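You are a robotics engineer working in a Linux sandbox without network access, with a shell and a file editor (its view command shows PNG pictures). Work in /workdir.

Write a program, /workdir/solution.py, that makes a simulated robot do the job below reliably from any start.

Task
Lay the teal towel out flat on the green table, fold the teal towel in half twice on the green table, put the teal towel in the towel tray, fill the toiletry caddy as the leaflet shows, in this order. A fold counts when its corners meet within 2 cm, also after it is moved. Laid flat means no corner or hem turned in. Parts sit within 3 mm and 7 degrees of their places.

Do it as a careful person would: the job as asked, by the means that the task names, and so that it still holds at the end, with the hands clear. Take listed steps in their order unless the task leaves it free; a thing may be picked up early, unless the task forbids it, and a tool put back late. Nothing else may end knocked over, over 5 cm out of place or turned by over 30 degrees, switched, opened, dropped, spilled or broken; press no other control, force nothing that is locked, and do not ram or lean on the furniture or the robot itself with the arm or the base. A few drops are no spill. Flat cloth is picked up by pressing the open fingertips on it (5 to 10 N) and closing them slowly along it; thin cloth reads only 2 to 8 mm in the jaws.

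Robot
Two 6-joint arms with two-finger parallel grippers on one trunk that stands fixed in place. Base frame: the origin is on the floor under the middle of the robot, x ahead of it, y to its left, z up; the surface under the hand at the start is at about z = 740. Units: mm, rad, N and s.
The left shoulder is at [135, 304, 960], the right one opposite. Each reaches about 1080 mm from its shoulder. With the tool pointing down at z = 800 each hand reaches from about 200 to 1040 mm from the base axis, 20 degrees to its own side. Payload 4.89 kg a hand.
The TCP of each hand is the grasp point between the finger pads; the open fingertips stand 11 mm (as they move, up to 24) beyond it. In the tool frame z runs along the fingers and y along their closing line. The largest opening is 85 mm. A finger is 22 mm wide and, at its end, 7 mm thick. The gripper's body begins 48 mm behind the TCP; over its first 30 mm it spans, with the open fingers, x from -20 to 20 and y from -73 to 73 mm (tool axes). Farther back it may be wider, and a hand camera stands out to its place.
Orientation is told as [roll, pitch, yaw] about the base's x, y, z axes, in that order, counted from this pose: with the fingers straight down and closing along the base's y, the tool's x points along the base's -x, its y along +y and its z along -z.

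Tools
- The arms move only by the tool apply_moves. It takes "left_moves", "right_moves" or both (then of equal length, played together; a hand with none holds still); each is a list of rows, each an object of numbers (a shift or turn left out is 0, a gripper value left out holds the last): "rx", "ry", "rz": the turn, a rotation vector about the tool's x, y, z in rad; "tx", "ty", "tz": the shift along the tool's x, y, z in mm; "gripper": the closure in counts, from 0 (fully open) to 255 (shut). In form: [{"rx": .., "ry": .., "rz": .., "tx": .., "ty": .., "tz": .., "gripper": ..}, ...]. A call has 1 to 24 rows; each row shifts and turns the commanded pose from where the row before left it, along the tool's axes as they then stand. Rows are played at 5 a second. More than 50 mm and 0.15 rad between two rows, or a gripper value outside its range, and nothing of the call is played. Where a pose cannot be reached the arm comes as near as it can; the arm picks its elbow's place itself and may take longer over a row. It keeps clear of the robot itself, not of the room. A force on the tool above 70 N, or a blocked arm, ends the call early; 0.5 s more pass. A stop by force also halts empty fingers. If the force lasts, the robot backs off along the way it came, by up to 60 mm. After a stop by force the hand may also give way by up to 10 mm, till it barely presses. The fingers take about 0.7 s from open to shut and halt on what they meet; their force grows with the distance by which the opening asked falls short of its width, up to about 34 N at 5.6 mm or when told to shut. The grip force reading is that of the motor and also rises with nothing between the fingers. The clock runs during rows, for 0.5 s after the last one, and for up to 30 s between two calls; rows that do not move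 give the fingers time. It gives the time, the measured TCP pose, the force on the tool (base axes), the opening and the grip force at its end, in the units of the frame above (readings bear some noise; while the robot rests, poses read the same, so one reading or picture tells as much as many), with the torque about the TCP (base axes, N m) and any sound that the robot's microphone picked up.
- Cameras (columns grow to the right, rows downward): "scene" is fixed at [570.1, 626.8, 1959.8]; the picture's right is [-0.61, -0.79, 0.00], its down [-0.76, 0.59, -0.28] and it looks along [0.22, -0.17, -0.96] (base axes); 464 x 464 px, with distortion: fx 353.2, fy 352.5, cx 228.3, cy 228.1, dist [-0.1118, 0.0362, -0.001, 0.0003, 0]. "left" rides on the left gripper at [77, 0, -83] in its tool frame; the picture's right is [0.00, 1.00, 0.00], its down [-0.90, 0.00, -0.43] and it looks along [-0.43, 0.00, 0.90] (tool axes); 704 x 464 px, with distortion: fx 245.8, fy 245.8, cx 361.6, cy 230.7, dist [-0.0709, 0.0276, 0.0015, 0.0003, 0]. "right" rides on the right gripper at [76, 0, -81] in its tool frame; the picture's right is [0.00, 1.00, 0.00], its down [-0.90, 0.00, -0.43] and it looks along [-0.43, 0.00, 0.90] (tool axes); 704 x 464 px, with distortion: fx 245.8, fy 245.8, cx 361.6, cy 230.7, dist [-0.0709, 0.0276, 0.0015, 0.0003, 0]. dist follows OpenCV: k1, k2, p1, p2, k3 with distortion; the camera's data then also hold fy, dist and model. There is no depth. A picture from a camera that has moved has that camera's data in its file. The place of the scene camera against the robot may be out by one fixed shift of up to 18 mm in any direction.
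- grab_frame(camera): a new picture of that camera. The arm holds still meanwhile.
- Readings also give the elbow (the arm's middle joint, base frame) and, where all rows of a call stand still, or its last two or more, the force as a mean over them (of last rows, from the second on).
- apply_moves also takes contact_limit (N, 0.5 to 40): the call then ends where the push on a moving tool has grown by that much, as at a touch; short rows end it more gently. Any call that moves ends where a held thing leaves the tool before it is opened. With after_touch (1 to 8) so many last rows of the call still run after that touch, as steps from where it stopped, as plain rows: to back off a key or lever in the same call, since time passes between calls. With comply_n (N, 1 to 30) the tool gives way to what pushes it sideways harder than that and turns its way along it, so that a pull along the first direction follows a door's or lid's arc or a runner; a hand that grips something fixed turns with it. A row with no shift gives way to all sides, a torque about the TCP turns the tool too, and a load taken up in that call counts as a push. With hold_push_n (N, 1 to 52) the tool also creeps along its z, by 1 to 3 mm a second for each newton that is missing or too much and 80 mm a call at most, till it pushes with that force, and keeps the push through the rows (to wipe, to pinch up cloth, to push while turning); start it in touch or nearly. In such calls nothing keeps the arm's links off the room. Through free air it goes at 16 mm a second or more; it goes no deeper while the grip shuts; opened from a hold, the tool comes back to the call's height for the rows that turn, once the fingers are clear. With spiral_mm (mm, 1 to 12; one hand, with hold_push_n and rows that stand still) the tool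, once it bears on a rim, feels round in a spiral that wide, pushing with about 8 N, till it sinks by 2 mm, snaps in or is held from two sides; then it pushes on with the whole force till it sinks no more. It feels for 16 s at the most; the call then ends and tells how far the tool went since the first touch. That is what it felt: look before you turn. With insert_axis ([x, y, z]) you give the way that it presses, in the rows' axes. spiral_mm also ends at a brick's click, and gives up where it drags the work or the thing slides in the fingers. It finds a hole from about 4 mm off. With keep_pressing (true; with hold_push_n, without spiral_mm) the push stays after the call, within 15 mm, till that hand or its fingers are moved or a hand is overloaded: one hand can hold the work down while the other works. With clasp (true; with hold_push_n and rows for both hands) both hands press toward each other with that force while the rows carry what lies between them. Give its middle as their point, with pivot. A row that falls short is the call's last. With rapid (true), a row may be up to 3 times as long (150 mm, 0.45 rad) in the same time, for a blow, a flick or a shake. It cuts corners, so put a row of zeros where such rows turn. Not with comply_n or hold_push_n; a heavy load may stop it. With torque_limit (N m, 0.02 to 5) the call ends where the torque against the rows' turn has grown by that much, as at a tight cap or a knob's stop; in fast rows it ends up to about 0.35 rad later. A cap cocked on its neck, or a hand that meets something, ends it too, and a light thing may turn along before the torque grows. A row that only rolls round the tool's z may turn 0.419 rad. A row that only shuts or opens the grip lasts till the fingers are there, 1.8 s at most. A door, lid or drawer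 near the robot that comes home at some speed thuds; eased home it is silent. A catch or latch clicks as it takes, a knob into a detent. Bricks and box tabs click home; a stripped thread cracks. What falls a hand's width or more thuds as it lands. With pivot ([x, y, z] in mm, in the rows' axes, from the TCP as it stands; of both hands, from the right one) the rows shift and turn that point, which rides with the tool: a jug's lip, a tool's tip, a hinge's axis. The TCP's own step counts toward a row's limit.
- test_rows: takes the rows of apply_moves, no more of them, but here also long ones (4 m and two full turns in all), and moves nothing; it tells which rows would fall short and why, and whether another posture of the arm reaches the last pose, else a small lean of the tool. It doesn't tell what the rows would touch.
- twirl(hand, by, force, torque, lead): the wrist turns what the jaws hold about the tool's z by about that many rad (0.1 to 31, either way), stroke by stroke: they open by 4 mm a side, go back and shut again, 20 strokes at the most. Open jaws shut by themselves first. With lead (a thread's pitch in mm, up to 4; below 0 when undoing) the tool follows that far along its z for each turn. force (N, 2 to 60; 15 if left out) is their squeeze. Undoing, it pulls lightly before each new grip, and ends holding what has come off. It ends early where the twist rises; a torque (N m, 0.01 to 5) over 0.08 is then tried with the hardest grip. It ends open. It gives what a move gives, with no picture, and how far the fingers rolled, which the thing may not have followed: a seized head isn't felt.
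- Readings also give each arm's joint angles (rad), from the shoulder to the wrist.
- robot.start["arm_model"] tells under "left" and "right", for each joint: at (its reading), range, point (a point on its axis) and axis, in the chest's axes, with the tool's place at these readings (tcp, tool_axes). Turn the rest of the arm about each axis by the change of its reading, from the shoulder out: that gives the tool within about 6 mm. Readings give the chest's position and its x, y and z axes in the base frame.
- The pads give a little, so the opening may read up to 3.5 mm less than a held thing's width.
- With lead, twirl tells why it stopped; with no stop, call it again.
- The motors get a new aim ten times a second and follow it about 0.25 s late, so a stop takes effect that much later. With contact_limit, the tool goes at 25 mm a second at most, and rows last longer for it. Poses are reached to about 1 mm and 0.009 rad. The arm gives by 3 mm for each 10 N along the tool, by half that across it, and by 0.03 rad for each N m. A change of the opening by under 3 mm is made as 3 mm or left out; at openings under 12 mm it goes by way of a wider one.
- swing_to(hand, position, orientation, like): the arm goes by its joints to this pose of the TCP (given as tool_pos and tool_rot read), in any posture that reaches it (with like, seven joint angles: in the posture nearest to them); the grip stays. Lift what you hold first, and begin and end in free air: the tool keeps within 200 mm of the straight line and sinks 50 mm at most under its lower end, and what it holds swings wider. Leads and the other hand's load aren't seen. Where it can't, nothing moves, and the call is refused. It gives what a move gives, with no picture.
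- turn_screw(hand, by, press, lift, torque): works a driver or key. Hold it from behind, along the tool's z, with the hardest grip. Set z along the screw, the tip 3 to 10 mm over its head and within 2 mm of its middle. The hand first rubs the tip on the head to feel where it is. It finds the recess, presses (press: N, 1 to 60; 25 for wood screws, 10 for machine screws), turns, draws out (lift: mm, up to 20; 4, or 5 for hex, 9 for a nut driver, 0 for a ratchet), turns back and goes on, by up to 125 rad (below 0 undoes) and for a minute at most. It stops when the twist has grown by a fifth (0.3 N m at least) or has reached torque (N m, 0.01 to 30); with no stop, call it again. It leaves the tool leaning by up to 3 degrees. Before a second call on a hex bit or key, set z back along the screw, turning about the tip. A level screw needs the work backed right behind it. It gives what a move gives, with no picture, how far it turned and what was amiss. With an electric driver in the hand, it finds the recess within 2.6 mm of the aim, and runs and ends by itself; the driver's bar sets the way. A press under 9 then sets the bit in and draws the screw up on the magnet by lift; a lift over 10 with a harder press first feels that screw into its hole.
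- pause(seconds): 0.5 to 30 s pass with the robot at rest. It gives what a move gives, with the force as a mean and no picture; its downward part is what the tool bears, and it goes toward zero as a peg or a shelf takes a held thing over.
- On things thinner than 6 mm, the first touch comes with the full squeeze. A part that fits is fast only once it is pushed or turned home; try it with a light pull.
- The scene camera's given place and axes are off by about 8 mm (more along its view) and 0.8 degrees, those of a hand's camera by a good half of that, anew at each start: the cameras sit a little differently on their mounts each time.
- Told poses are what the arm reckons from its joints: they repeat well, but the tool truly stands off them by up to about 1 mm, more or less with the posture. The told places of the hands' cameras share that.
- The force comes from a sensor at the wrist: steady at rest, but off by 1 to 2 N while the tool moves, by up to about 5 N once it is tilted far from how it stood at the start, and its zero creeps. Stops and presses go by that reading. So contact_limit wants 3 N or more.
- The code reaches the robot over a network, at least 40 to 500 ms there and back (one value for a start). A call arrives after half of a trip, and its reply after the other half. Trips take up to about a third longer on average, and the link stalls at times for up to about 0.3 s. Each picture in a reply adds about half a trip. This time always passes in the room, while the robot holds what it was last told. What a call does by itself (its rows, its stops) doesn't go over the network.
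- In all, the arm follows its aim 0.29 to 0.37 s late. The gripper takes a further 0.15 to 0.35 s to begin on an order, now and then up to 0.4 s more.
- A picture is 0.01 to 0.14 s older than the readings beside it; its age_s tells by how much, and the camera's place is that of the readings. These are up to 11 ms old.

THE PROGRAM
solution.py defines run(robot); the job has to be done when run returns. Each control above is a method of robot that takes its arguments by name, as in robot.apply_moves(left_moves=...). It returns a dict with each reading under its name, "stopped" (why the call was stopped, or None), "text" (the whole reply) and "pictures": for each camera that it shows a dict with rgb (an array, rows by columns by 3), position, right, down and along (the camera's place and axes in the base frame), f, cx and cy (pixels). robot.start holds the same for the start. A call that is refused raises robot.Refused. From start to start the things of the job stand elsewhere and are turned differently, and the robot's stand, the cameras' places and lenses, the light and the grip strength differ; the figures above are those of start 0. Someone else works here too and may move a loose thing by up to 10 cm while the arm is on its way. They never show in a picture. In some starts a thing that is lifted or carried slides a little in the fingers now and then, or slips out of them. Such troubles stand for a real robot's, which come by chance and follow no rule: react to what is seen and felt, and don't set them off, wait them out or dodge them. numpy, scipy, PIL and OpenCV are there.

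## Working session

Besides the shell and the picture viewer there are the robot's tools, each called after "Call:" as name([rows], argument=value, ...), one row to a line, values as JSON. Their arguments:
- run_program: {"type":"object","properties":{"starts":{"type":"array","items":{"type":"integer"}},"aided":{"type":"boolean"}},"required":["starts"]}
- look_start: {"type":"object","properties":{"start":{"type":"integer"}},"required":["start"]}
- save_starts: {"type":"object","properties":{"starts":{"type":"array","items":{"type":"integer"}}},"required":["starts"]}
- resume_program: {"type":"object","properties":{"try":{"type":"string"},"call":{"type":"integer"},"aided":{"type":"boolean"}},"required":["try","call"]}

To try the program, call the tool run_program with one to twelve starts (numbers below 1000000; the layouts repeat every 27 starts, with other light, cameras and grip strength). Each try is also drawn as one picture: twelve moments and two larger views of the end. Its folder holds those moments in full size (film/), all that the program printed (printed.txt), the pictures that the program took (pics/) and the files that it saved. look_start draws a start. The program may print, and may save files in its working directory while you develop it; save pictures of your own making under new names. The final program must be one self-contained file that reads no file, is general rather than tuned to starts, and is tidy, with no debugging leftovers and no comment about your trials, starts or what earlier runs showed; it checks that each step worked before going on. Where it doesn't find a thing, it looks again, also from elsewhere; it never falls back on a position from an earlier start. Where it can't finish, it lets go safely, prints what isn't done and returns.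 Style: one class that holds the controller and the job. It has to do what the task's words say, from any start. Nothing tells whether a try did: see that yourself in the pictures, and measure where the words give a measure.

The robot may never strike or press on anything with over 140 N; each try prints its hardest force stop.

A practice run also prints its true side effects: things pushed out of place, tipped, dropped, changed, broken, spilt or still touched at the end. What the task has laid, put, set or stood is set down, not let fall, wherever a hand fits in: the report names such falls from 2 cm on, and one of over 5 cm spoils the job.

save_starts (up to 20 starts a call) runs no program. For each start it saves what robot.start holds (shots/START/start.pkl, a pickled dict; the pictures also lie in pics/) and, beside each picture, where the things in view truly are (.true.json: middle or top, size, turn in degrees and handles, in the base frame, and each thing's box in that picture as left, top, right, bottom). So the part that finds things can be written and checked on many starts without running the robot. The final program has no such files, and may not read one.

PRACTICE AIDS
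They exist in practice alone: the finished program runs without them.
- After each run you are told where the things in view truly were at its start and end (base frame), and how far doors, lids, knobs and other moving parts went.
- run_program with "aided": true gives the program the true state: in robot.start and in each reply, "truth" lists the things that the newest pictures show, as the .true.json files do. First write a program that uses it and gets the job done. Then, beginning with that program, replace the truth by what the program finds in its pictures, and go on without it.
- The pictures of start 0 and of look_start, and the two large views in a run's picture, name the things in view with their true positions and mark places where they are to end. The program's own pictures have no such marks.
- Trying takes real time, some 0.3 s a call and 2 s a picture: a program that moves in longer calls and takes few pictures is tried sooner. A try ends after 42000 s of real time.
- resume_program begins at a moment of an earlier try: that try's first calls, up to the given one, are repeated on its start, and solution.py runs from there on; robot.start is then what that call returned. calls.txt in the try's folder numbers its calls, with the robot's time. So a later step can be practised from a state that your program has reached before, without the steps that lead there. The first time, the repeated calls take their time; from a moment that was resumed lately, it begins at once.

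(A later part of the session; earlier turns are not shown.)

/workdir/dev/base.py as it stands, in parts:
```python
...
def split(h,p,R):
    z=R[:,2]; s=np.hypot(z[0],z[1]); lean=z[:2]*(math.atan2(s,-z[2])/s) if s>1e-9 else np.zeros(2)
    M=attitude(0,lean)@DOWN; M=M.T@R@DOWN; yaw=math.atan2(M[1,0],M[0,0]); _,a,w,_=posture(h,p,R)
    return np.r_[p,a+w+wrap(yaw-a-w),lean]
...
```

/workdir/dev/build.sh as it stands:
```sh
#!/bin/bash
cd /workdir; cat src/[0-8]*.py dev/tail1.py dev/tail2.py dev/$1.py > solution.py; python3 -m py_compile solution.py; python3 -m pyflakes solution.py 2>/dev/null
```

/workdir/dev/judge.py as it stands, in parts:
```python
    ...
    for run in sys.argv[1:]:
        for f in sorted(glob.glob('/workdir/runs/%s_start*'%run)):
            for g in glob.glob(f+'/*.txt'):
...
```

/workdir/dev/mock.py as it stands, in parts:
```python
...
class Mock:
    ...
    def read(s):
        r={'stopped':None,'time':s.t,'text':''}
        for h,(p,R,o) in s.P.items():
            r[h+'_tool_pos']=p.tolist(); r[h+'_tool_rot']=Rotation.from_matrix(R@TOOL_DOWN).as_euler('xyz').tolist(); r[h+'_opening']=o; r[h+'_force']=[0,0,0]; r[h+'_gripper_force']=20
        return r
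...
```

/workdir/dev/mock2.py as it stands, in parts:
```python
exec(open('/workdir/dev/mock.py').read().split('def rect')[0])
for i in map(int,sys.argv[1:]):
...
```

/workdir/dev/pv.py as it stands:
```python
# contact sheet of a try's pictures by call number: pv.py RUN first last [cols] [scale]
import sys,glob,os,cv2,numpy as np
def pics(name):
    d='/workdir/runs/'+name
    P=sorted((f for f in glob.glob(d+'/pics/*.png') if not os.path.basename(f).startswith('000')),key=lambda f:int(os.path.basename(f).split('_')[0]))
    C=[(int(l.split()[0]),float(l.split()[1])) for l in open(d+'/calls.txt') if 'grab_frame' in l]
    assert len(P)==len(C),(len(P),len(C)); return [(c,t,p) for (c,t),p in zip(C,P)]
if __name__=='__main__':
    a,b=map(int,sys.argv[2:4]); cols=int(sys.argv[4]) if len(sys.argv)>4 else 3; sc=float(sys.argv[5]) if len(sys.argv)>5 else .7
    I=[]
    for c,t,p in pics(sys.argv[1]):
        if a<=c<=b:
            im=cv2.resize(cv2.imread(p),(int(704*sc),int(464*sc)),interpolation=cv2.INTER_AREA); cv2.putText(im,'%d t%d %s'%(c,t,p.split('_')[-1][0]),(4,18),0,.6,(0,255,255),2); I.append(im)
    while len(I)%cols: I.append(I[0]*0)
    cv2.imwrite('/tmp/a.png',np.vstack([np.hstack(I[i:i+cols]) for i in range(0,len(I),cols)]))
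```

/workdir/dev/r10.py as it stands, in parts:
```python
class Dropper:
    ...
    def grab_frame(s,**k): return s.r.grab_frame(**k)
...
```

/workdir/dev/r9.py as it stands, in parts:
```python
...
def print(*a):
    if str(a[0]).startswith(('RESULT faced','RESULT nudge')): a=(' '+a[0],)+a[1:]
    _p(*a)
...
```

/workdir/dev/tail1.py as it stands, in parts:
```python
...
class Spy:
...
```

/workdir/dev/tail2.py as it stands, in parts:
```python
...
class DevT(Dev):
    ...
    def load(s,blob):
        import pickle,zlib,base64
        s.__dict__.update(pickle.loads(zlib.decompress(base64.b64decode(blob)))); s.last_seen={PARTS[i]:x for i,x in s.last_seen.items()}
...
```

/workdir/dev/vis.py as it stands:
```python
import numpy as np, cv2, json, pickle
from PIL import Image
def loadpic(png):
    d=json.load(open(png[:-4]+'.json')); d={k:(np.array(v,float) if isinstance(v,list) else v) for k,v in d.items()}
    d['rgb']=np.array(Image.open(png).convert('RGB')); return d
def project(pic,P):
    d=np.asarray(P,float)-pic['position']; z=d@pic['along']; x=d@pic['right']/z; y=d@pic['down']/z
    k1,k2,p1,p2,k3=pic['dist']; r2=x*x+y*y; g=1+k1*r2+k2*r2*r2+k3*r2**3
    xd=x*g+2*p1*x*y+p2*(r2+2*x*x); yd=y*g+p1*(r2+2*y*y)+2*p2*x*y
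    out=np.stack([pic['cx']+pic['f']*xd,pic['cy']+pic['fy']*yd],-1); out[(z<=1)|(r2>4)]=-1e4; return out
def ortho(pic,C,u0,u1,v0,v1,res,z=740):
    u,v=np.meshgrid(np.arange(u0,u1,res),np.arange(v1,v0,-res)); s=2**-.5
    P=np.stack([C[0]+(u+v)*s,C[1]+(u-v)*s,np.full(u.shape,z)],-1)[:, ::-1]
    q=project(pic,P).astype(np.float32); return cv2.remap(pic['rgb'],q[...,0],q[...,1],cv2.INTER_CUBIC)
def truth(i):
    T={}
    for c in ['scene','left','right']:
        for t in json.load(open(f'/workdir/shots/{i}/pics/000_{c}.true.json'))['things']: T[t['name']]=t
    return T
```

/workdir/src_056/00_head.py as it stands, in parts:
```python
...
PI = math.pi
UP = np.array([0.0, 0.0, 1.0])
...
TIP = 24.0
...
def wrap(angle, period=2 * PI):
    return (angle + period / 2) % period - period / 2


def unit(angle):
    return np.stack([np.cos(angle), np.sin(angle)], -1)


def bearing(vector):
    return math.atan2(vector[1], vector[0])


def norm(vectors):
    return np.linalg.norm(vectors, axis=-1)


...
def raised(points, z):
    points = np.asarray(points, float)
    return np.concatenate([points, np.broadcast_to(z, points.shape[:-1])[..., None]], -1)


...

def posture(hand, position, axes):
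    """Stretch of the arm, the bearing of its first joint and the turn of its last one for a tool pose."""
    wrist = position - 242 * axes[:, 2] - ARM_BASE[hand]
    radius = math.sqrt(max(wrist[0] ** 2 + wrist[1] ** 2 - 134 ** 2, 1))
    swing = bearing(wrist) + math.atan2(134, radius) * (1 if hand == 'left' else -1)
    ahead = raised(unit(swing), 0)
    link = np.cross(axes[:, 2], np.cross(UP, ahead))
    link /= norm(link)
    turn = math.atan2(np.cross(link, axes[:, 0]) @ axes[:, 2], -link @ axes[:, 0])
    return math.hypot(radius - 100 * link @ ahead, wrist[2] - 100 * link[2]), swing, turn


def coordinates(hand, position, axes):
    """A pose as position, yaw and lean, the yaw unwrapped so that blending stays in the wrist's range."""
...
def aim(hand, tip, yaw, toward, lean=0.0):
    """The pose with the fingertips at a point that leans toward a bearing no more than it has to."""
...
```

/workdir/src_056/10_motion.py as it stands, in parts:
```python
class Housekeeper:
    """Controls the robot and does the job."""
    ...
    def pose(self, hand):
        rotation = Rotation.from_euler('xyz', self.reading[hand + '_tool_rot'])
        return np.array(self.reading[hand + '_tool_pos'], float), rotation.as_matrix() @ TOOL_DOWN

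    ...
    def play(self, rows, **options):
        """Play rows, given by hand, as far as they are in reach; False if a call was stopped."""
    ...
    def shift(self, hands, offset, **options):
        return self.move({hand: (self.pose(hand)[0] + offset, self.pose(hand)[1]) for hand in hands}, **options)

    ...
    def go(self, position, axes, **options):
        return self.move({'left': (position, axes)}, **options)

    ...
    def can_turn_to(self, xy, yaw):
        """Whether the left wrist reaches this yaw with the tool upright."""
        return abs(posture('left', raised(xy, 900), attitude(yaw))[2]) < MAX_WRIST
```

```bash
cd /workdir; cat > dev/flatsheet.py <<'E'
import sys,json,glob; sys.path.insert(0,'/workdir/dev')
from pv import *
def sheet(I,f,cols=4):
    while len(I)%cols: I.append(I[0]*0)
    cv2.imwrite(f,np.vstack([np.hstack(I[i:i+cols]) for i in range(0,len(I),cols)]))
A=[];B=[];C=[]
for d in sorted(glob.glob('/workdir/runs/%s_start*'%sys.argv[1])):
    n=os.path.basename(d); P=pics(n); J=[json.load(open(p[:-3]+'json')) for c,t,p in P]
    z=np.array([j['position'][2] for j in J]); side=np.flatnonzero(z<800)[-1]
    flat=max(i for i in range(side) if 1140<z[i]<1190)
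    print(n,'flat call',P[flat][:2],'side',P[side][:2],[(P[i][0],int(P[i][1]),int(z[i])) for i in range(side+1,side+10)])
    for L,i in ((A,flat),(B,side+6),(C,len(P)-2)):
        im=cv2.imread(P[i][2])[:,120:600].copy(); cv2.putText(im,'%s #%d'%(n[-3:],P[i][0]),(4,22),0,.8,(0,255,255),2); L.append(im)
sheet(A,'/tmp/a.png'); sheet(B,'/tmp/b.png'); sheet(C,'/tmp/c.png')
E
cat runs/056_start313/pics/006_right.json | head -c 400; python3 dev/flatsheet.py 056
```

```text
{"position": [715.9, -130.6, 1064.4], "right": [-0.9526, -0.3041, -0.0022], "down": [-0.2757, 0.8603, 0.4288], "along": [-0.1286, 0.4092, -0.9034], "f": 245.8, "cx": 361.6, "cy": 230.7, "fy": 245.8, "dist": [-0.0709, 0.0276, 0.0015, 0.0003, 0], "model": "radial", "age_s": 0.051}056_start309 flat call (102, 246.9) side (182, 431.7) [(185, 438, 1111), (187, 440, 1110), (194, 456, 974), (196, 458, 974), (213, 499, 1033), (215, 501, 1033), (217, 504, 1111), (219, 506, 1110), (223, 519, 1054)]
056_start310 flat call (104, 274.2) side (185, 460.9) [(188, 468, 1112), (190, 470, 1111), (197, 486, 973), (199, 488, 974), (217, 533, 1031), (219, 536, 1032), (221, 538, 1110), (223, 540, 1111), (227, 553, 1053)]
056_start311 flat call (543, 1312.5) side (624, 1477.6) [(627, 1484, 1111), (629, 1485, 1111), (636, 1500, 975), (638, 1502, 974), (656, 1540, 1032), (658, 1542, 1033), (660, 1544, 1111), (662, 1546, 1111), (666, 1558, 1052)]
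056_start312 flat call (821, 2092.6) side (901, 2263.7) [(904, 2270, 1109), (906, 2272, 1110), (913, 2288, 972), (915, 2290, 972), (932, 2330, 1030), (934, 2332, 1031), (936, 2334, 1109), (938, 2336, 1109), (942, 2350, 1050)]
056_start313 flat call (85, 219.3) side (165, 398.4) [(168, 405, 1110), (170, 407, 1110), (177, 423, 973), (179, 425, 973), (197, 470, 1032), (199, 472, 1032), (201, 475, 1110), (203, 477, 1110), (207, 491, 1051)]
056_start314 flat call (314, 905.5) side (394, 1095.6) [(397, 1103, 1111), (399, 1105, 1111), (406, 1122, 974), (408, 1125, 974), (426, 1169, 1033), (428, 1172, 1032), (430, 1175, 1111), (432, 1177, 1111), (436, 1191, 1053)]
056_start315 flat call (237, 628.8) side (318, 811.9) [(321, 819, 1110), (323, 821, 1110), (330, 837, 974), (332, 840, 973), (350, 882, 1033), (352, 884, 1031), (354, 887, 1111), (356, 889, 1111), (360, 902, 1050)]
056_start316 flat call (642, 1718.9) side (723, 1901.9) [(726, 1909, 1112), (728, 1911, 1110), (735, 1928, 974), (737, 1930, 974), (755, 1976, 1032), (757, 1978, 1033), (759, 1981, 1111), (761, 1983, 1110), (765, 1996, 1050)]
056_start317 flat call (105, 273.4) side (185, 460.4) [(188, 467, 1110), (190, 470, 1111), (197, 486, 974), (199, 488, 974), (217, 536, 1032), (219, 538, 1032), (221, 541, 1110), (223, 543, 1111), (227, 557, 1049)]
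056_start318 flat call (882, 2403.4) side (962, 2594.4) [(965, 2602, 1111), (967, 2604, 1111), (974, 2621, 974), (976, 2624, 974), (993, 2667, 1033), (995, 2669, 1032), (997, 2672, 1112), (999, 2674, 1110), (1003, 2689, 1052)]
056_start319 flat call (335, 874.9) side (416, 1050.3) [(419, 1057, 1111), (421, 1059, 1110), (428, 1075, 973), (430, 1077, 973), (448, 1119, 1032), (450, 1121, 1032), (452, 1124, 1110), (454, 1126, 1110), (458, 1139, 1051)]
056_start320 flat call (724, 1796.2) side (805, 1970.2) [(808, 1977, 1111), (810, 1979, 1110), (817, 1994, 974), (819, 1996, 974), (837, 2037, 1032), (839, 2039, 1033), (841, 2041, 1110), (843, 2043, 1111), (847, 2056, 1054)]
```

View /tmp/a.png

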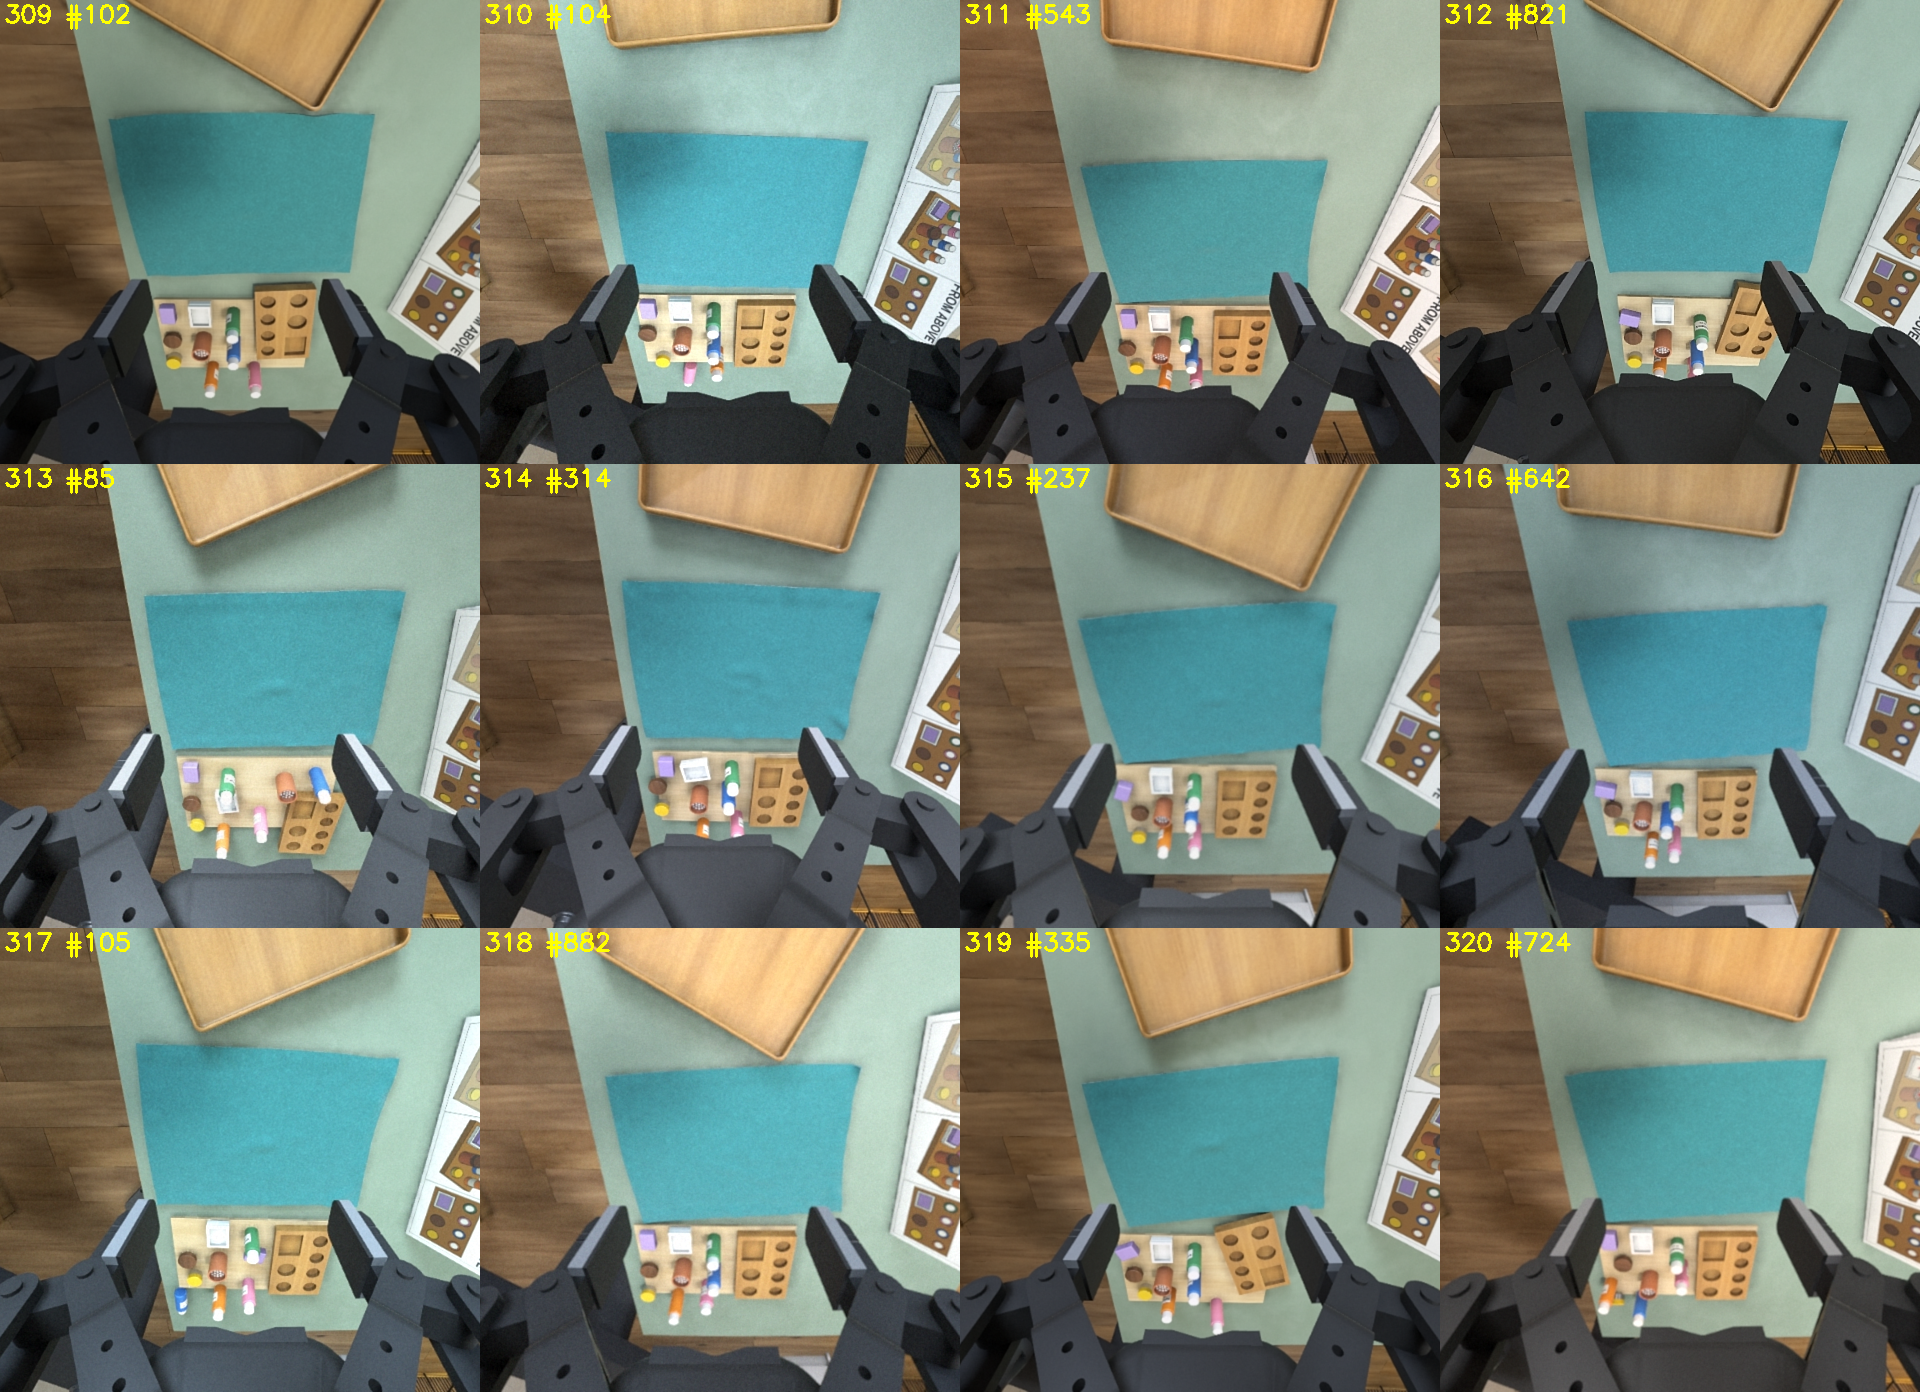

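View /tmp/b.png

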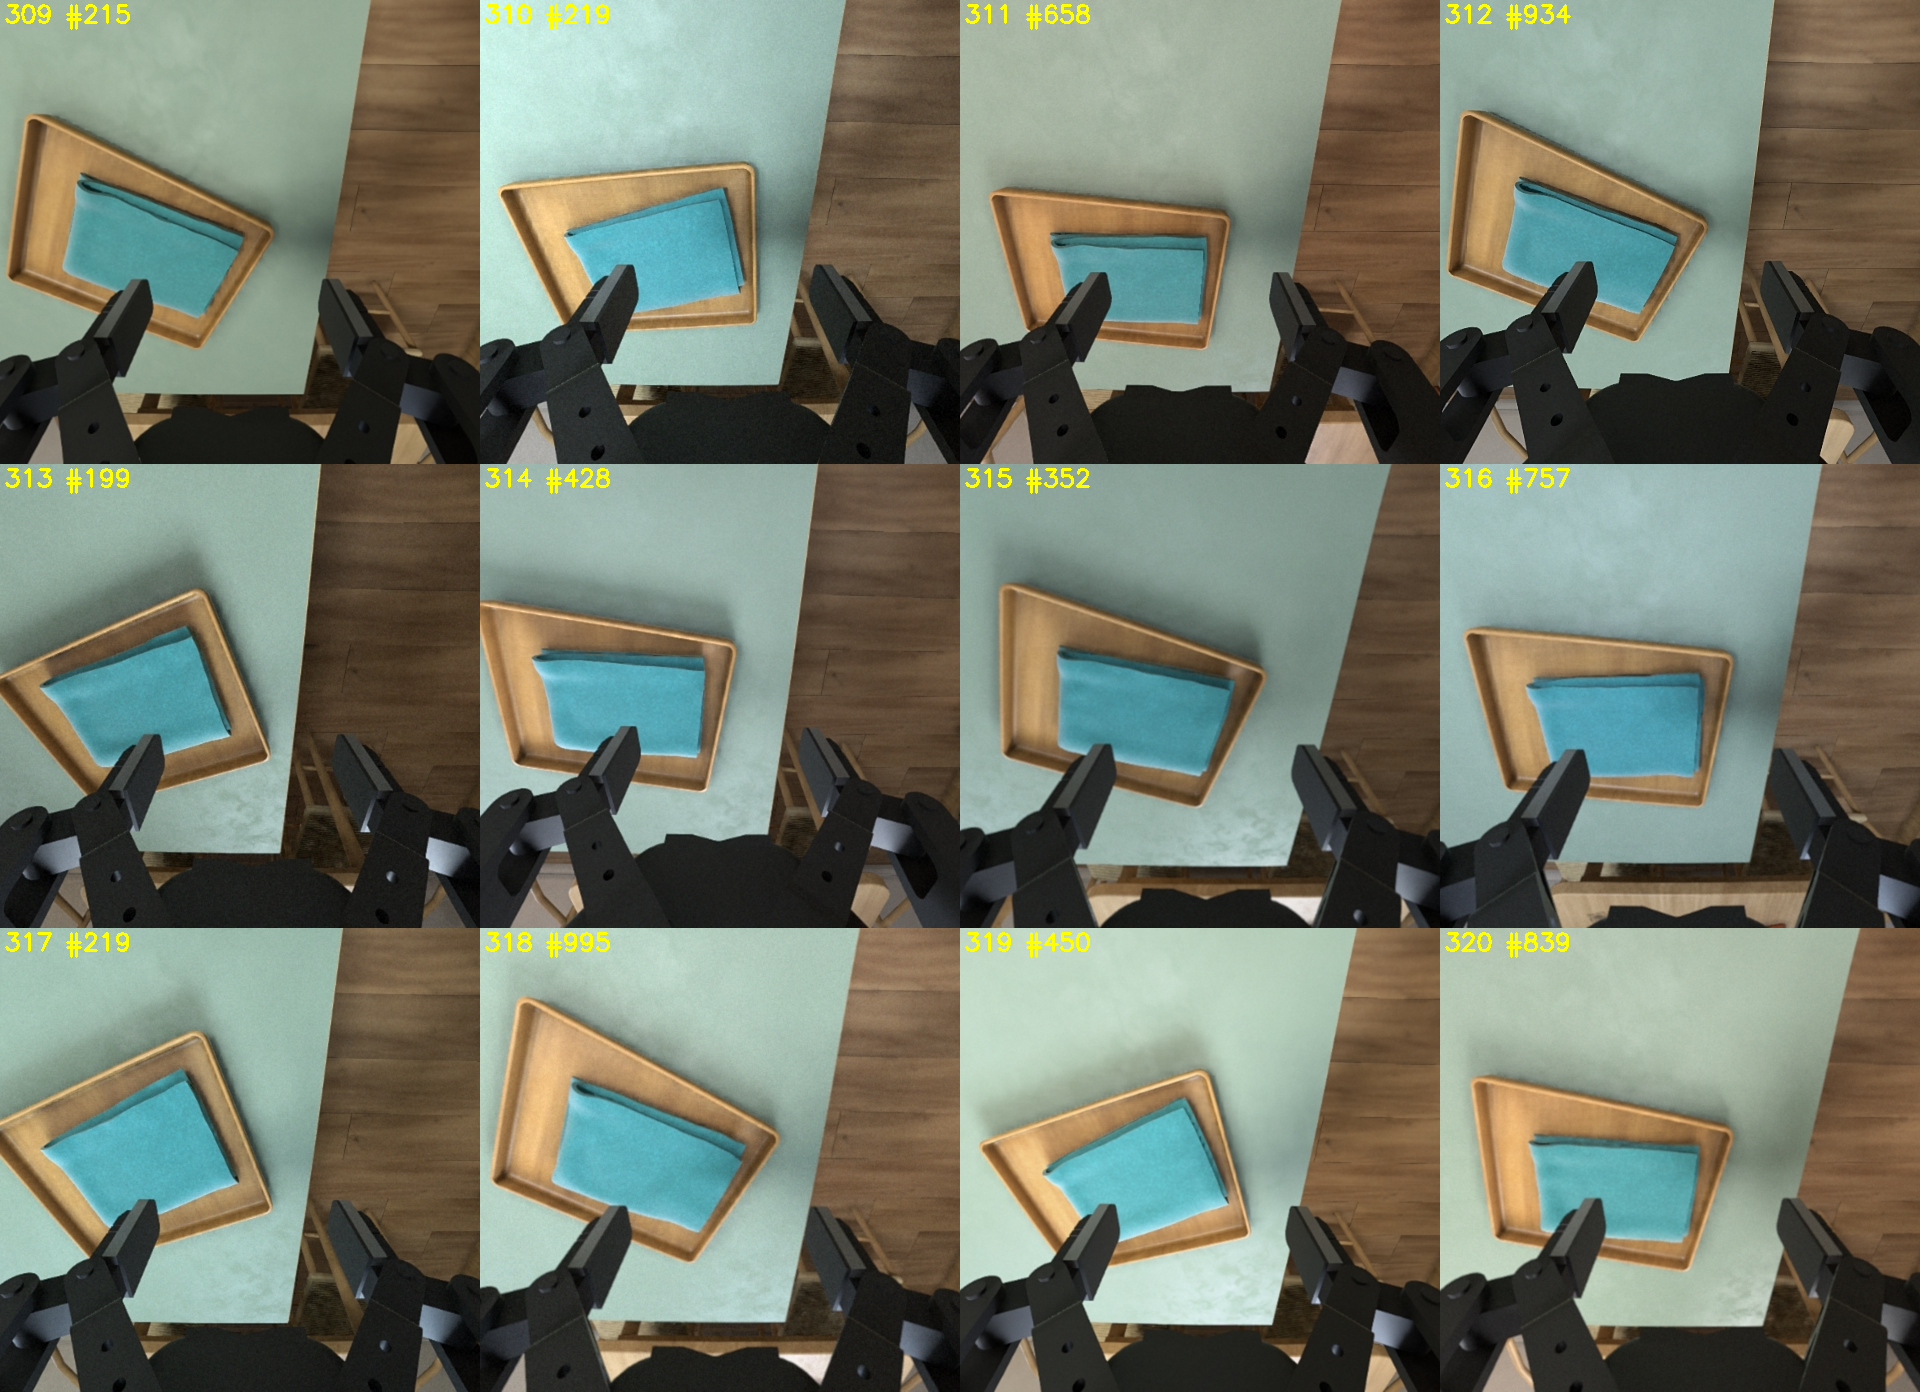

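View /tmp/c.png

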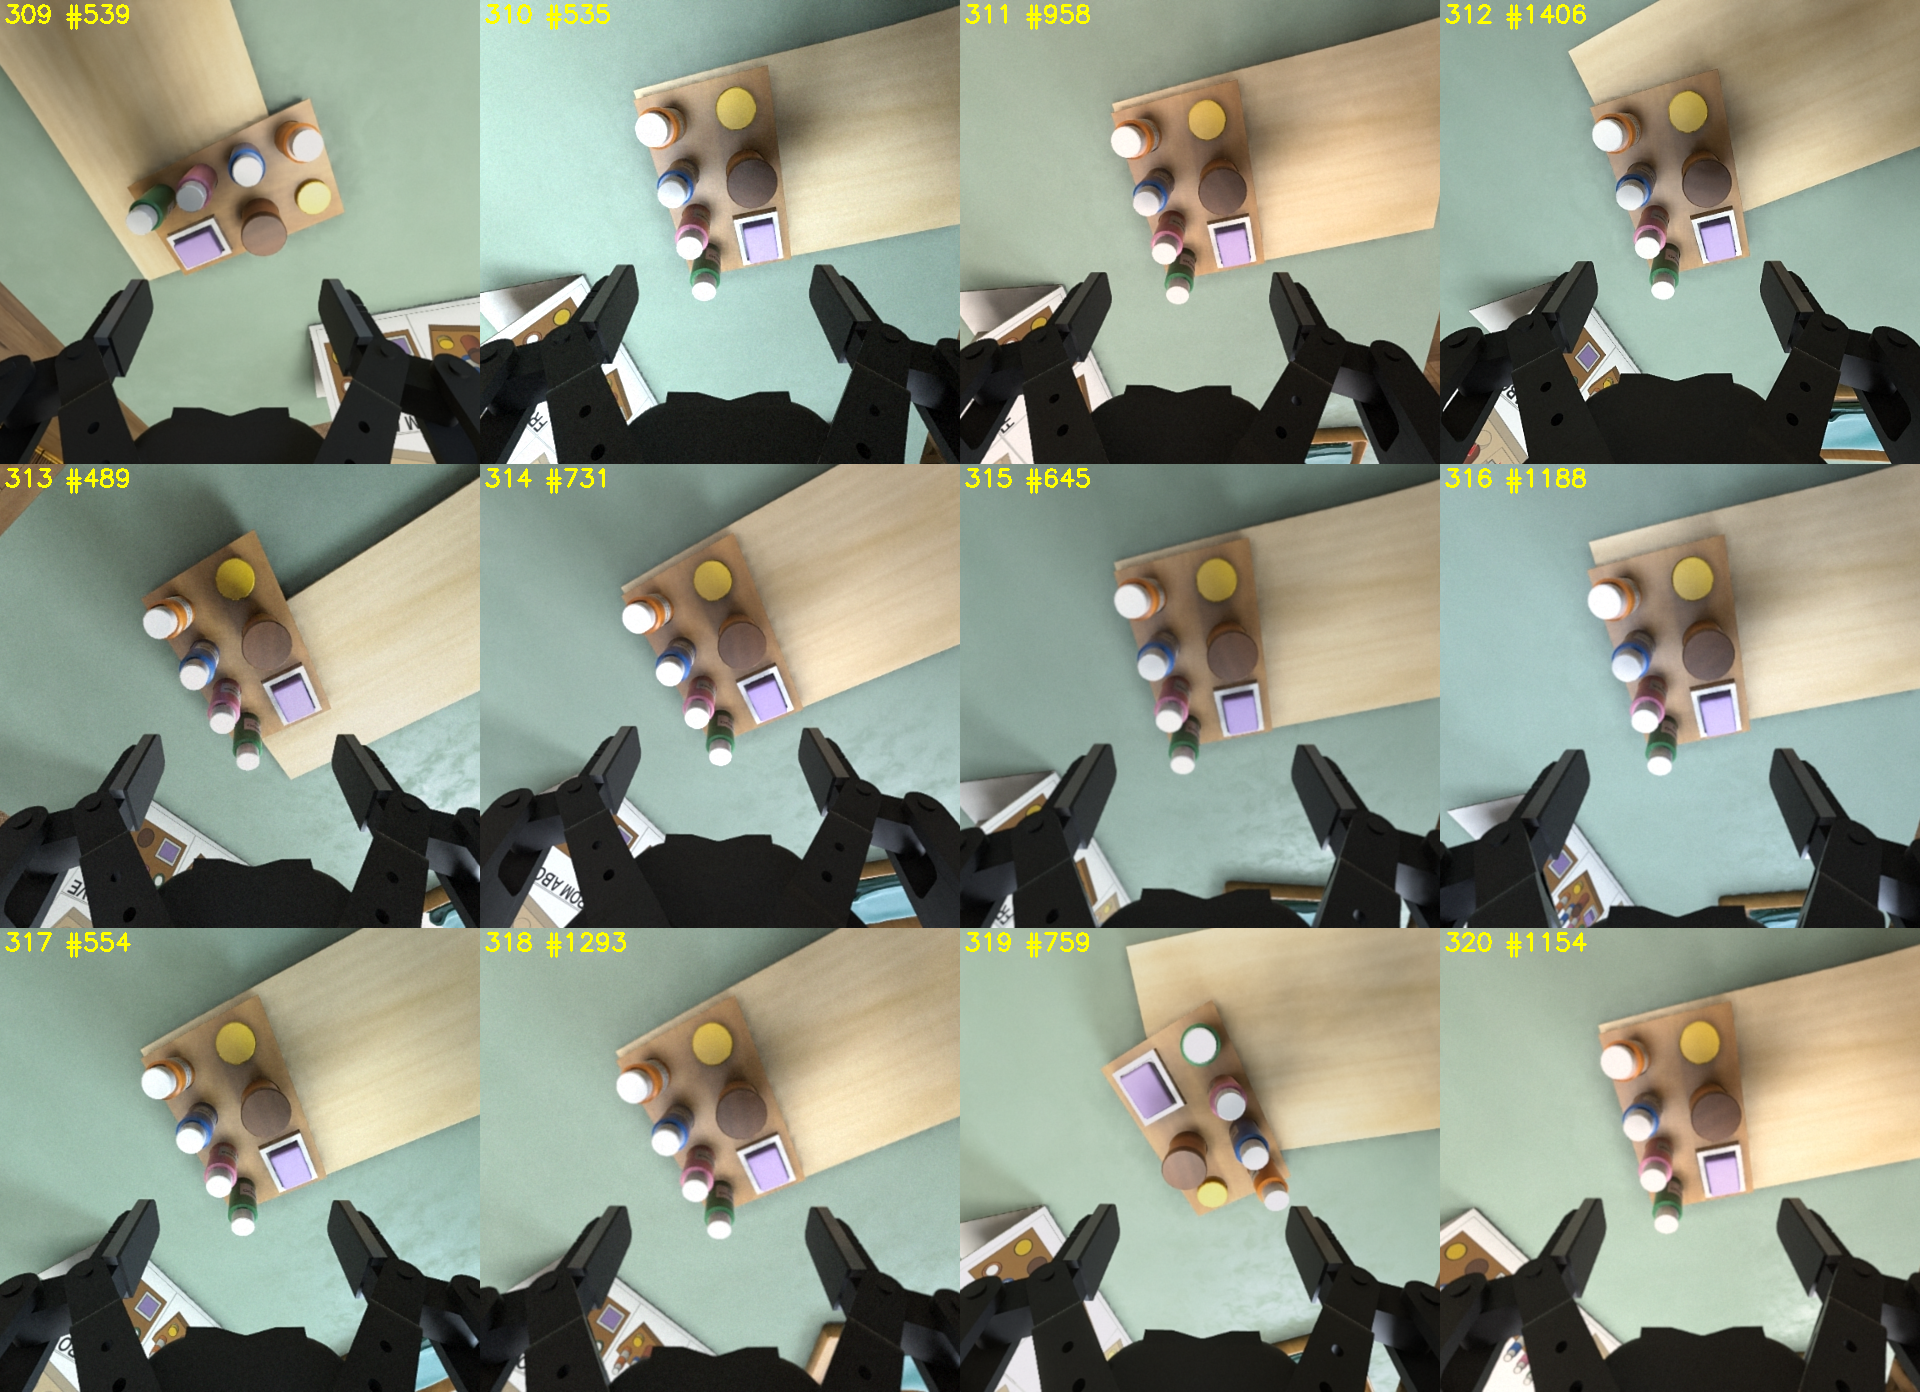

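```bash
cd /workdir; cmp solution.py runs/056_start309/solution.py && echo same; cp solution.py solution_056.py; cat dev/tail2.py | head -60; cat dev/r7.py
```

```text
same
def fmt(a): return '('+','.join('%d'%round(x) for x in np.ravel(a))+')'
class DevT(Dev):
    def tw(s,tag):
        t=s.T('teal towel')
        if not t: return s.say(tag)
        K=np.array(t['own_corners']); Q=np.c_[s.on_table(K),K[:,2]-740]
        s.say(tag,' '.join(fmt(q) for q in Q),'open',t['lies_open'],'top',int(t['top_z']-740))
        return Q
    def see_towel(s,*a,**k):
        if s.robot.time>s.limit and a[2]==1: raise RuntimeError('time')
        r=super().see_towel(*a,**k); s.save(); s.tw('SEE'); print('      area %.3f'%(r.area/295/410),'box',fmt(np.sort(cv2.minAreaRect(r.line.astype(np.float32))[1])),'room %d'%s.room(r.line).min(),' '.join(fmt(c.point)+'f%.0f'%c.flaw for c in r.corners)); return r
    def corner_near(s,views,point,*a):
        try: r=super().corner_near(views,point,*a)
        finally: s.tw('NEAR '+fmt(point))
        print('      found',r[0].point,'f%.0f'%r[0].flaw); return r
    def pinch(s,poses,*a,**k):
        try: super().pinch(poses,*a,**k)
        finally: s.say('pinch',*[h[0]+fmt(s.tip(h))+' o%.1f'%s.opening(h) for h in poses],'|',*['x%d l%.2f'%(wrap(math.degrees(s.heading-bearing(p[1][:,0])),360),norm(p[1][:2,2])) for p in poses.values()])
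    def carry(s,*st,**k):
        try: super().carry(*st,**k)
        finally:
            e={h:s.pose(h)[0]-st[-1][h][0] for h in st[-1]}
            s.tw(' carry '+' '.join(h[0]+fmt(s.tip(h))+(' OFF'+fmt(e[h]) if norm(e[h])>6 else '')+(' F%d'%norm(s.reading[h+'_force']) if norm(s.reading[h+'_force'])>6 else '') for h in st[0])+' |')
    def find_tail(s,*a):
        r=super().find_tail(*a); K=np.array(s.T('teal towel')['own_corners']); K=K[K[:,2].argmin()]
        s.tw('tailseen '+('None' if r is None else fmt(np.r_[s.on_table(r),r[2]-740])+' err'+fmt(np.r_[s.on_table(r)-s.on_table(K),r[2]-K[2]]))+' |'); return r
    def take_tail(s,*a):
        super().take_tail(*a); K=np.array(s.T('teal towel')['own_corners']); d=lambda h:np.sort(norm(np.c_[s.on_table(K),K[:,2]-740]-s.tip(h)))
        s.say('tail r%s o%.1f'%(fmt(s.tip('right')),s.opening('right')),'R to corners',fmt(d('right')),'L',fmt(d('left')))
    def take_stack(s,*a):
        super().take_stack(*a); s.gap('lifted D%d'%a[1],2)
    def do_caddy(s):
        s.robot.watch=False; super().do_caddy()
    def calibrate(s,h):
        super().calibrate(h); s.say('cal',h,s.caddy*[1,1,1,57.3],s.mount[h]*[1,1,1,57.3,57.3,57.3],'%.2f'%LASTFIT[0][1])
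    def save(s):
        import pickle,zlib
        open('state.bin','wb').write(zlib.compress(pickle.dumps({k:({PARTS.index(p):x for p,x in v.items()} if k=='last_seen' else v) for k,v in s.__dict__.items() if k in('mount','tints','table_z','origin','heading','board','caddy','last_seen')})))
    def load(s,blob):
        import pickle,zlib,base64
        s.__dict__.update(pickle.loads(zlib.decompress(base64.b64decode(blob)))); s.last_seen={PARTS[i]:x for i,x in s.last_seen.items()}
    def slide(s,*a):
        s.tw(' preslide'); super().slide(*a); s.tw(' slid')
    def lower_edge(s,*a):
        r=super().lower_edge(*a); s.say('  lower',r*[1,1,57.3]); return r
    def take_side(s,*a):
        r=super().take_side(*a); s.tw(' side inset %.0f l%s o%.1f'%(0,fmt(s.tip('left')),s.opening('left'))); return r
    def label_facing(s,part,pose,views):
        r=super().label_facing(part,pose,views); t=s.T(part.name); s.say('  label err',t and '%.0f'%wrap(math.degrees(r)+90-t['yaw'],360)); return r
    def misplaced(s):
        r=super().misplaced(); print('RESULT misplaced',[p.name for p in r],'t%d'%s.robot.time); s.report(); return r
    def let_go(s,*a,**k):
        super().let_go(*a,**k); s.tw(' letgo')
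    def flat_spot(s):
        r=super().flat_spot(); s.say('  flatspot',r*[1,1,57.3]); return r
    def fold_spot(s):
        r=super().fold_spot(); s.say('  foldspot',r*[1,1,57.3]); return r
    def find_tray(s):
        r=super().find_tray(); t=s.T('towel tray inside'); s.say('tray',r if r is None else r*[1,1,57.3],t and (s.on_table(np.array(t['top'])),wrap(math.degrees(s.heading)-t['yaw'],180))); return r
    def gap(s,tag,pairs):
def run(robot):
    k=DevT(Spy(robot)); k.limit=1300; k.setup()
    try:
        k.do_towel(); print('RESULT towel done t%d'%k.robot.time)
        k.do_caddy()
    except RuntimeError as e: print('FAILED',e)
    k.clear_away()
```

```bash
cd /workdir; cat > dev/r11.py <<'E'
def run(robot):
    k=Housekeeper(Spy(robot))
    def state(tag):
        k.robot.grab_frame(camera='left'); t=k.robot.truth['teal towel']; c=np.array(t['own_corners']); 
        print('RESULT',tag,'2D %.1f 3D %.1f'%(norm(c[:,:2]-c[:,None,:2]).max(),norm(c-c[:,None]).max()),'z',c[:,2]-746,'top',t['top_z']-746); return c,np.array(t['centre'])
    c,m=state('start'); corner=c.mean(0)[:2]; way=unit(bearing(m[:2]-corner))
    yaw=coordinates('left',*k.pose('left'))[3]; yaw+=wrap(bearing(way)-yaw,PI)
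    if not k.can_turn_to(corner,yaw): yaw+=PI
    for d,force,opening in ((45,5,30),(22,5,0),(75,8,50),(45,15,30),(22,15,0)):
        tip=raised(corner+d*way,746)
        k.go(*aim('left',tip+110*UP,yaw,0),opening=opening,rest=0)
        k.go(*aim('left',tip+45*UP,yaw,0),step=25)
        k.go(*aim('left',tip-2*UP,yaw,0),step=4,contact_limit=3.5,rest=0)
        k.play({'left':[{}]*5},hold_push_n=force)
        state('  pressed tip %.1f'%(k.pose('left')[0][2]-TIP-746))
        k.shift(['left'],25*UP,step=5,rest=0); k.shift(['left'],70*UP,step=25,rest=4)
        state('after d%d f%d'%(d,force))
E
bash dev/build.sh r11; sed -n 1,200p dev/mock.py | head -60; cat runs/056_start313/calls.txt | sed -n 203p
```

```text
import sys,os; sys.path.insert(0,'/workdir'); sys.path.insert(0,'/workdir/dev'); os.chdir('/tmp')
import solution as S
from solution import *
import builtins; print=builtins.print
from vis import truth
import inspect as I
class Mock:
    Refused=Exception
    def __init__(s):
        s.P={'left':[np.array([450.,510,1090]),TOOL_DOWN.copy(),85],'right':[np.array([440.,-420,1070]),attitude(1.5),85]}; s.t=0; s.start=s.read(); s.seen=set()
    def read(s):
        r={'stopped':None,'time':s.t,'text':''}
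        for h,(p,R,o) in s.P.items():
            r[h+'_tool_pos']=p.tolist(); r[h+'_tool_rot']=Rotation.from_matrix(R@TOOL_DOWN).as_euler('xyz').tolist(); r[h+'_opening']=o; r[h+'_force']=[0,0,0]; r[h+'_gripper_force']=20
        return r
    def apply_moves(s,**k):
        for h in HANDS:
            for row in k.get(h+'_moves',[]):
                p,R,o=s.P[h]; t=np.array([row.get(a,0) for a in('tx','ty','tz')]); r=np.array([row.get(a,0) for a in('rx','ry','rz')])
                assert norm(t)<=50*(3 if k.get('rapid') else 1) and norm(r)<=.15,(t,r)
                p=p+R@t; R=R@Rotation.from_rotvec(r).as_matrix()
                if k.get('contact_limit') and p[2]+24*R[2,2]<742 and abs(R[2,2])>.7: p=p+(0,0,742-p[2]-24*R[2,2])
                if 'gripper' in row: assert 0<=row['gripper']<=255; o=max(85-row['gripper']/3,8)
                s.P[h]=[p,R,o]; st,_,w=posture(h,p,R)
                if st>817 or abs(w)>2.97 or st<160:
                    f=[(x.function,x.lineno) for x in I.stack() if x.filename.endswith('solution.py') and x.function not in('call','play','move','carry','go','shift')][:2]
                    if (h,str(f)) not in s.seen: s.seen.add((h,str(f))); print('   reach',h,int(st),round(w,2),f,K.on_table(p).round(),int(p[2]-740))
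        s.t+=.2*max(len(v) for a,v in k.items() if a.endswith('moves'))+.8
        return s.read()
def rect(u,v,a,b): return trace(outside(MAP-(u+a/2,v+b/2),(a,b))<0)
for i in map(int,sys.argv[1:]):
    T=truth(i); K=k=getattr(S,'X',DevT)(Spy(Mock())); k.robot.truth=T; k.heading=PI/4; k.origin=np.array(T['green table']['top'][:2])-421*unit(-PI/4)
    def box(t,size): return outside(turned(k.world(MAP)[...,:2]-t.get('top',t.get('centre'))[:2],-math.radians(t['yaw'])),size)<0
    taken=box(T['towel tray inside'],(240,300))|box(T['toiletries board'],(220,345))|box(T['toiletry caddy'],(200,122))|(MAP[...,1]>550)
    k.clearance=MAP_PITCH*(ndimage.distance_transform_edt(~taken)-ndimage.distance_transform_edt(taken)); c=T['toiletry caddy']; k.caddy=np.r_[c['centre'][:2],769,math.radians(c['yaw'])]
    k.last_seen={p:(np.r_[T[n]['centre'][:2],T[n]['foot_top_z'][1],math.radians(T[n]['yaw'])],False) for p,n in zip(PARTS,NAMES.values())}
    k.look=lambda c='left':None
    fs=k.flat_spot(); fo=k.fold_spot(); print(i,'flat',fs*[1,1,57.3],'fold',fo*[1,1,57.3])
    k.look=lambda c='left',load=None:{'position':k.pose(c)[0]+k.pose(c)[1]@(77,0,-83),'tint':None}
    S.share=lambda v,c,p:(norm(p[...,:2]-p[0,len(p[0])//2,:2])<15).astype(float)
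    real_trace=S.trace
    def fake_trace(m):
        if I.stack()[1].function!='take_flap': return real_trace(m)
        return Shape(None,[Corner(k.tip('right')[:2]+(60,-265),unit(1.0),3)],1)
    S.trace=fake_trace
    for h in ('right','left'):
        c=T['toiletry caddy']; k.look_at(k.world((-330,270)),330,PI/2,hand=h)
        for turn,lean in ((2.5,0),(.5,0),(.5,.5),(-1.3,.5),(-1.7,0)): k.look_at(np.r_[c['centre'][:2],769],210,turn,lean,h)
        k.park(h)
    def near(views,point,within,layers=1):
        if within==30: s=rect(point[0],point[1]-203,295,203); return k.rectangle(s)[1],s
        s=rect(point[0]-200,point[1],200,100); return k.rectangle(s)[2],s
    k.corner_near=near
    t=T['towel tray inside']; k.find_tray=lambda:np.r_[k.overview(np.array((300,210)),380) and k.on_table(np.array(t['top'])),math.radians(wrap(45-t['yaw'],180))]
    def srect(sp,a,b): return trace(outside(turned(MAP-placed(sp,(a/2,b/2)),-sp[2]),(a,b))<0)
    k.overview(np.array((-20,230)))
    S.sample=lambda v,t,c:np.zeros(c.shape); S.lowest_tips=lambda m,p:[p[len(p)//2,len(p)//2]-(0,0,60)]
    k.open_out(rect(-80,125,200,150),0); k.withdraw(); k.overview(np.array((-20,230)))
    s=srect(fs,295,410); e=k.free_end(s); k.spread(k.take_end(*e)); k.withdraw(); k.overview(np.array((-20,230)))
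    print('   lane',k.lane_edge(100),k.lane_edge(215),'room',k.room(s.line).min().round(),k.room(srect(fo,295,205).line).min().round()); assert k.is_flat(s); k.is_folded(s,2,6+10*np.True_); k.is_folded(s,1,6)
203 477.5 s grab_frame
```

```bash
cd /workdir; cat > /tmp/m11.py <<'E'
exec(open('/workdir/dev/mock.py').read().split("def rect")[0])
m=Mock(); m.P['left'][0]=np.array([1050.,450,1030]); m.start=m.read()
print(truth(16)['teal towel'].keys())
m.grab_frame=lambda camera:{'truth':[{'name':'teal towel','own_corners':[[972,461,771],[969,449,763],[969,452,756],[972,460,751]],'centre':[1091,473,757],'top_z':775}]}
S.run(m)
E
python3 /tmp/m11.py
```

```text
dict_keys(['name', 'centre', 'corners', 'top_z', 'own_corners', 'lies_open', 'box'])
RESULT start 2D 12.4 3D 20.0 z [25 17 10  5] top 29Traceback (most recent call last):
  File "/tmp/m11.py", line 5, in <module>
    S.run(m)
    ~~~~~^^^
  File "/workdir/solution.py", line 1839, in run
    k.go(*aim('left',tip+110*UP,yaw,0),opening=opening,rest=0)
    ~~~~^^^^^^^^^^^^^^^^^^^^^^^^^^^^^^^^^^^^^^^^^^^^^^^^^^^^^^
  File "/workdir/solution.py", line 445, in go
    return self.move({'left': (position, axes)}, **options)
           ~~~~~~~~~^^^^^^^^^^^^^^^^^^^^^^^^^^^^^^^^^^^^^^^
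  File "/workdir/solution.py", line 431, in move
    if self.play({hand: rows[hand] + [{}] * rest for hand in rows}, **options):
       ~~~~~~~~~^^^^^^^^^^^^^^^^^^^^^^^^^^^^^^^^^^^^^^^^^^^^^^^^^^^^^^^^^^^^^^
  File "/workdir/solution.py", line 408, in play
    self.reading = self.robot.apply_moves(**moves, **options)
                   ~~~~~~~~~~~~~~~~~~~~~~^^^^^^^^^^^^^^^^^^^^
  File "/workdir/solution.py", line 1678, in call
    r=getattr(s.r,name)(**kw); s.n+=1; s.time=r.get('time',s.time)
  File "<string>", line 27, in apply_moves
NameError: name 'K' is not defined. Did you mean: 'k'?
```

```bash
cd /workdir; sed -i 's/^S.run(m)/K=Housekeeper(m); K.origin=np.zeros(2); K.heading=0; S.run(m)/; s/1050.,450,1030/900.,450,1030/' /tmp/m11.py; python3 /tmp/m11.py
```

```text
dict_keys(['name', 'centre', 'corners', 'top_z', 'own_corners', 'lies_open', 'box'])
RESULT start 2D 12.4 3D 20.0 z [25 17 10  5] top 29
RESULT   pressed tip -2.2 2D 12.4 3D 20.0 z [25 17 10  5] top 29
RESULT after d45 f5 2D 12.4 3D 20.0 z [25 17 10  5] top 29
RESULT   pressed tip -2.0 2D 12.4 3D 20.0 z [25 17 10  5] top 29
RESULT after d22 f5 2D 12.4 3D 20.0 z [25 17 10  5] top 29
RESULT   pressed tip -2.8 2D 12.4 3D 20.0 z [25 17 10  5] top 29
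RESULT after d75 f8 2D 12.4 3D 20.0 z [25 17 10  5] top 29
RESULT   pressed tip -2.2 2D 12.4 3D 20.0 z [25 17 10  5] top 29
RESULT after d45 f15 2D 12.4 3D 20.0 z [25 17 10  5] top 29
RESULT   pressed tip -2.0 2D 12.4 3D 20.0 z [25 17 10  5] top 29
RESULT after d22 f15 2D 12.4 3D 20.0 z [25 17 10  5] top 29
```

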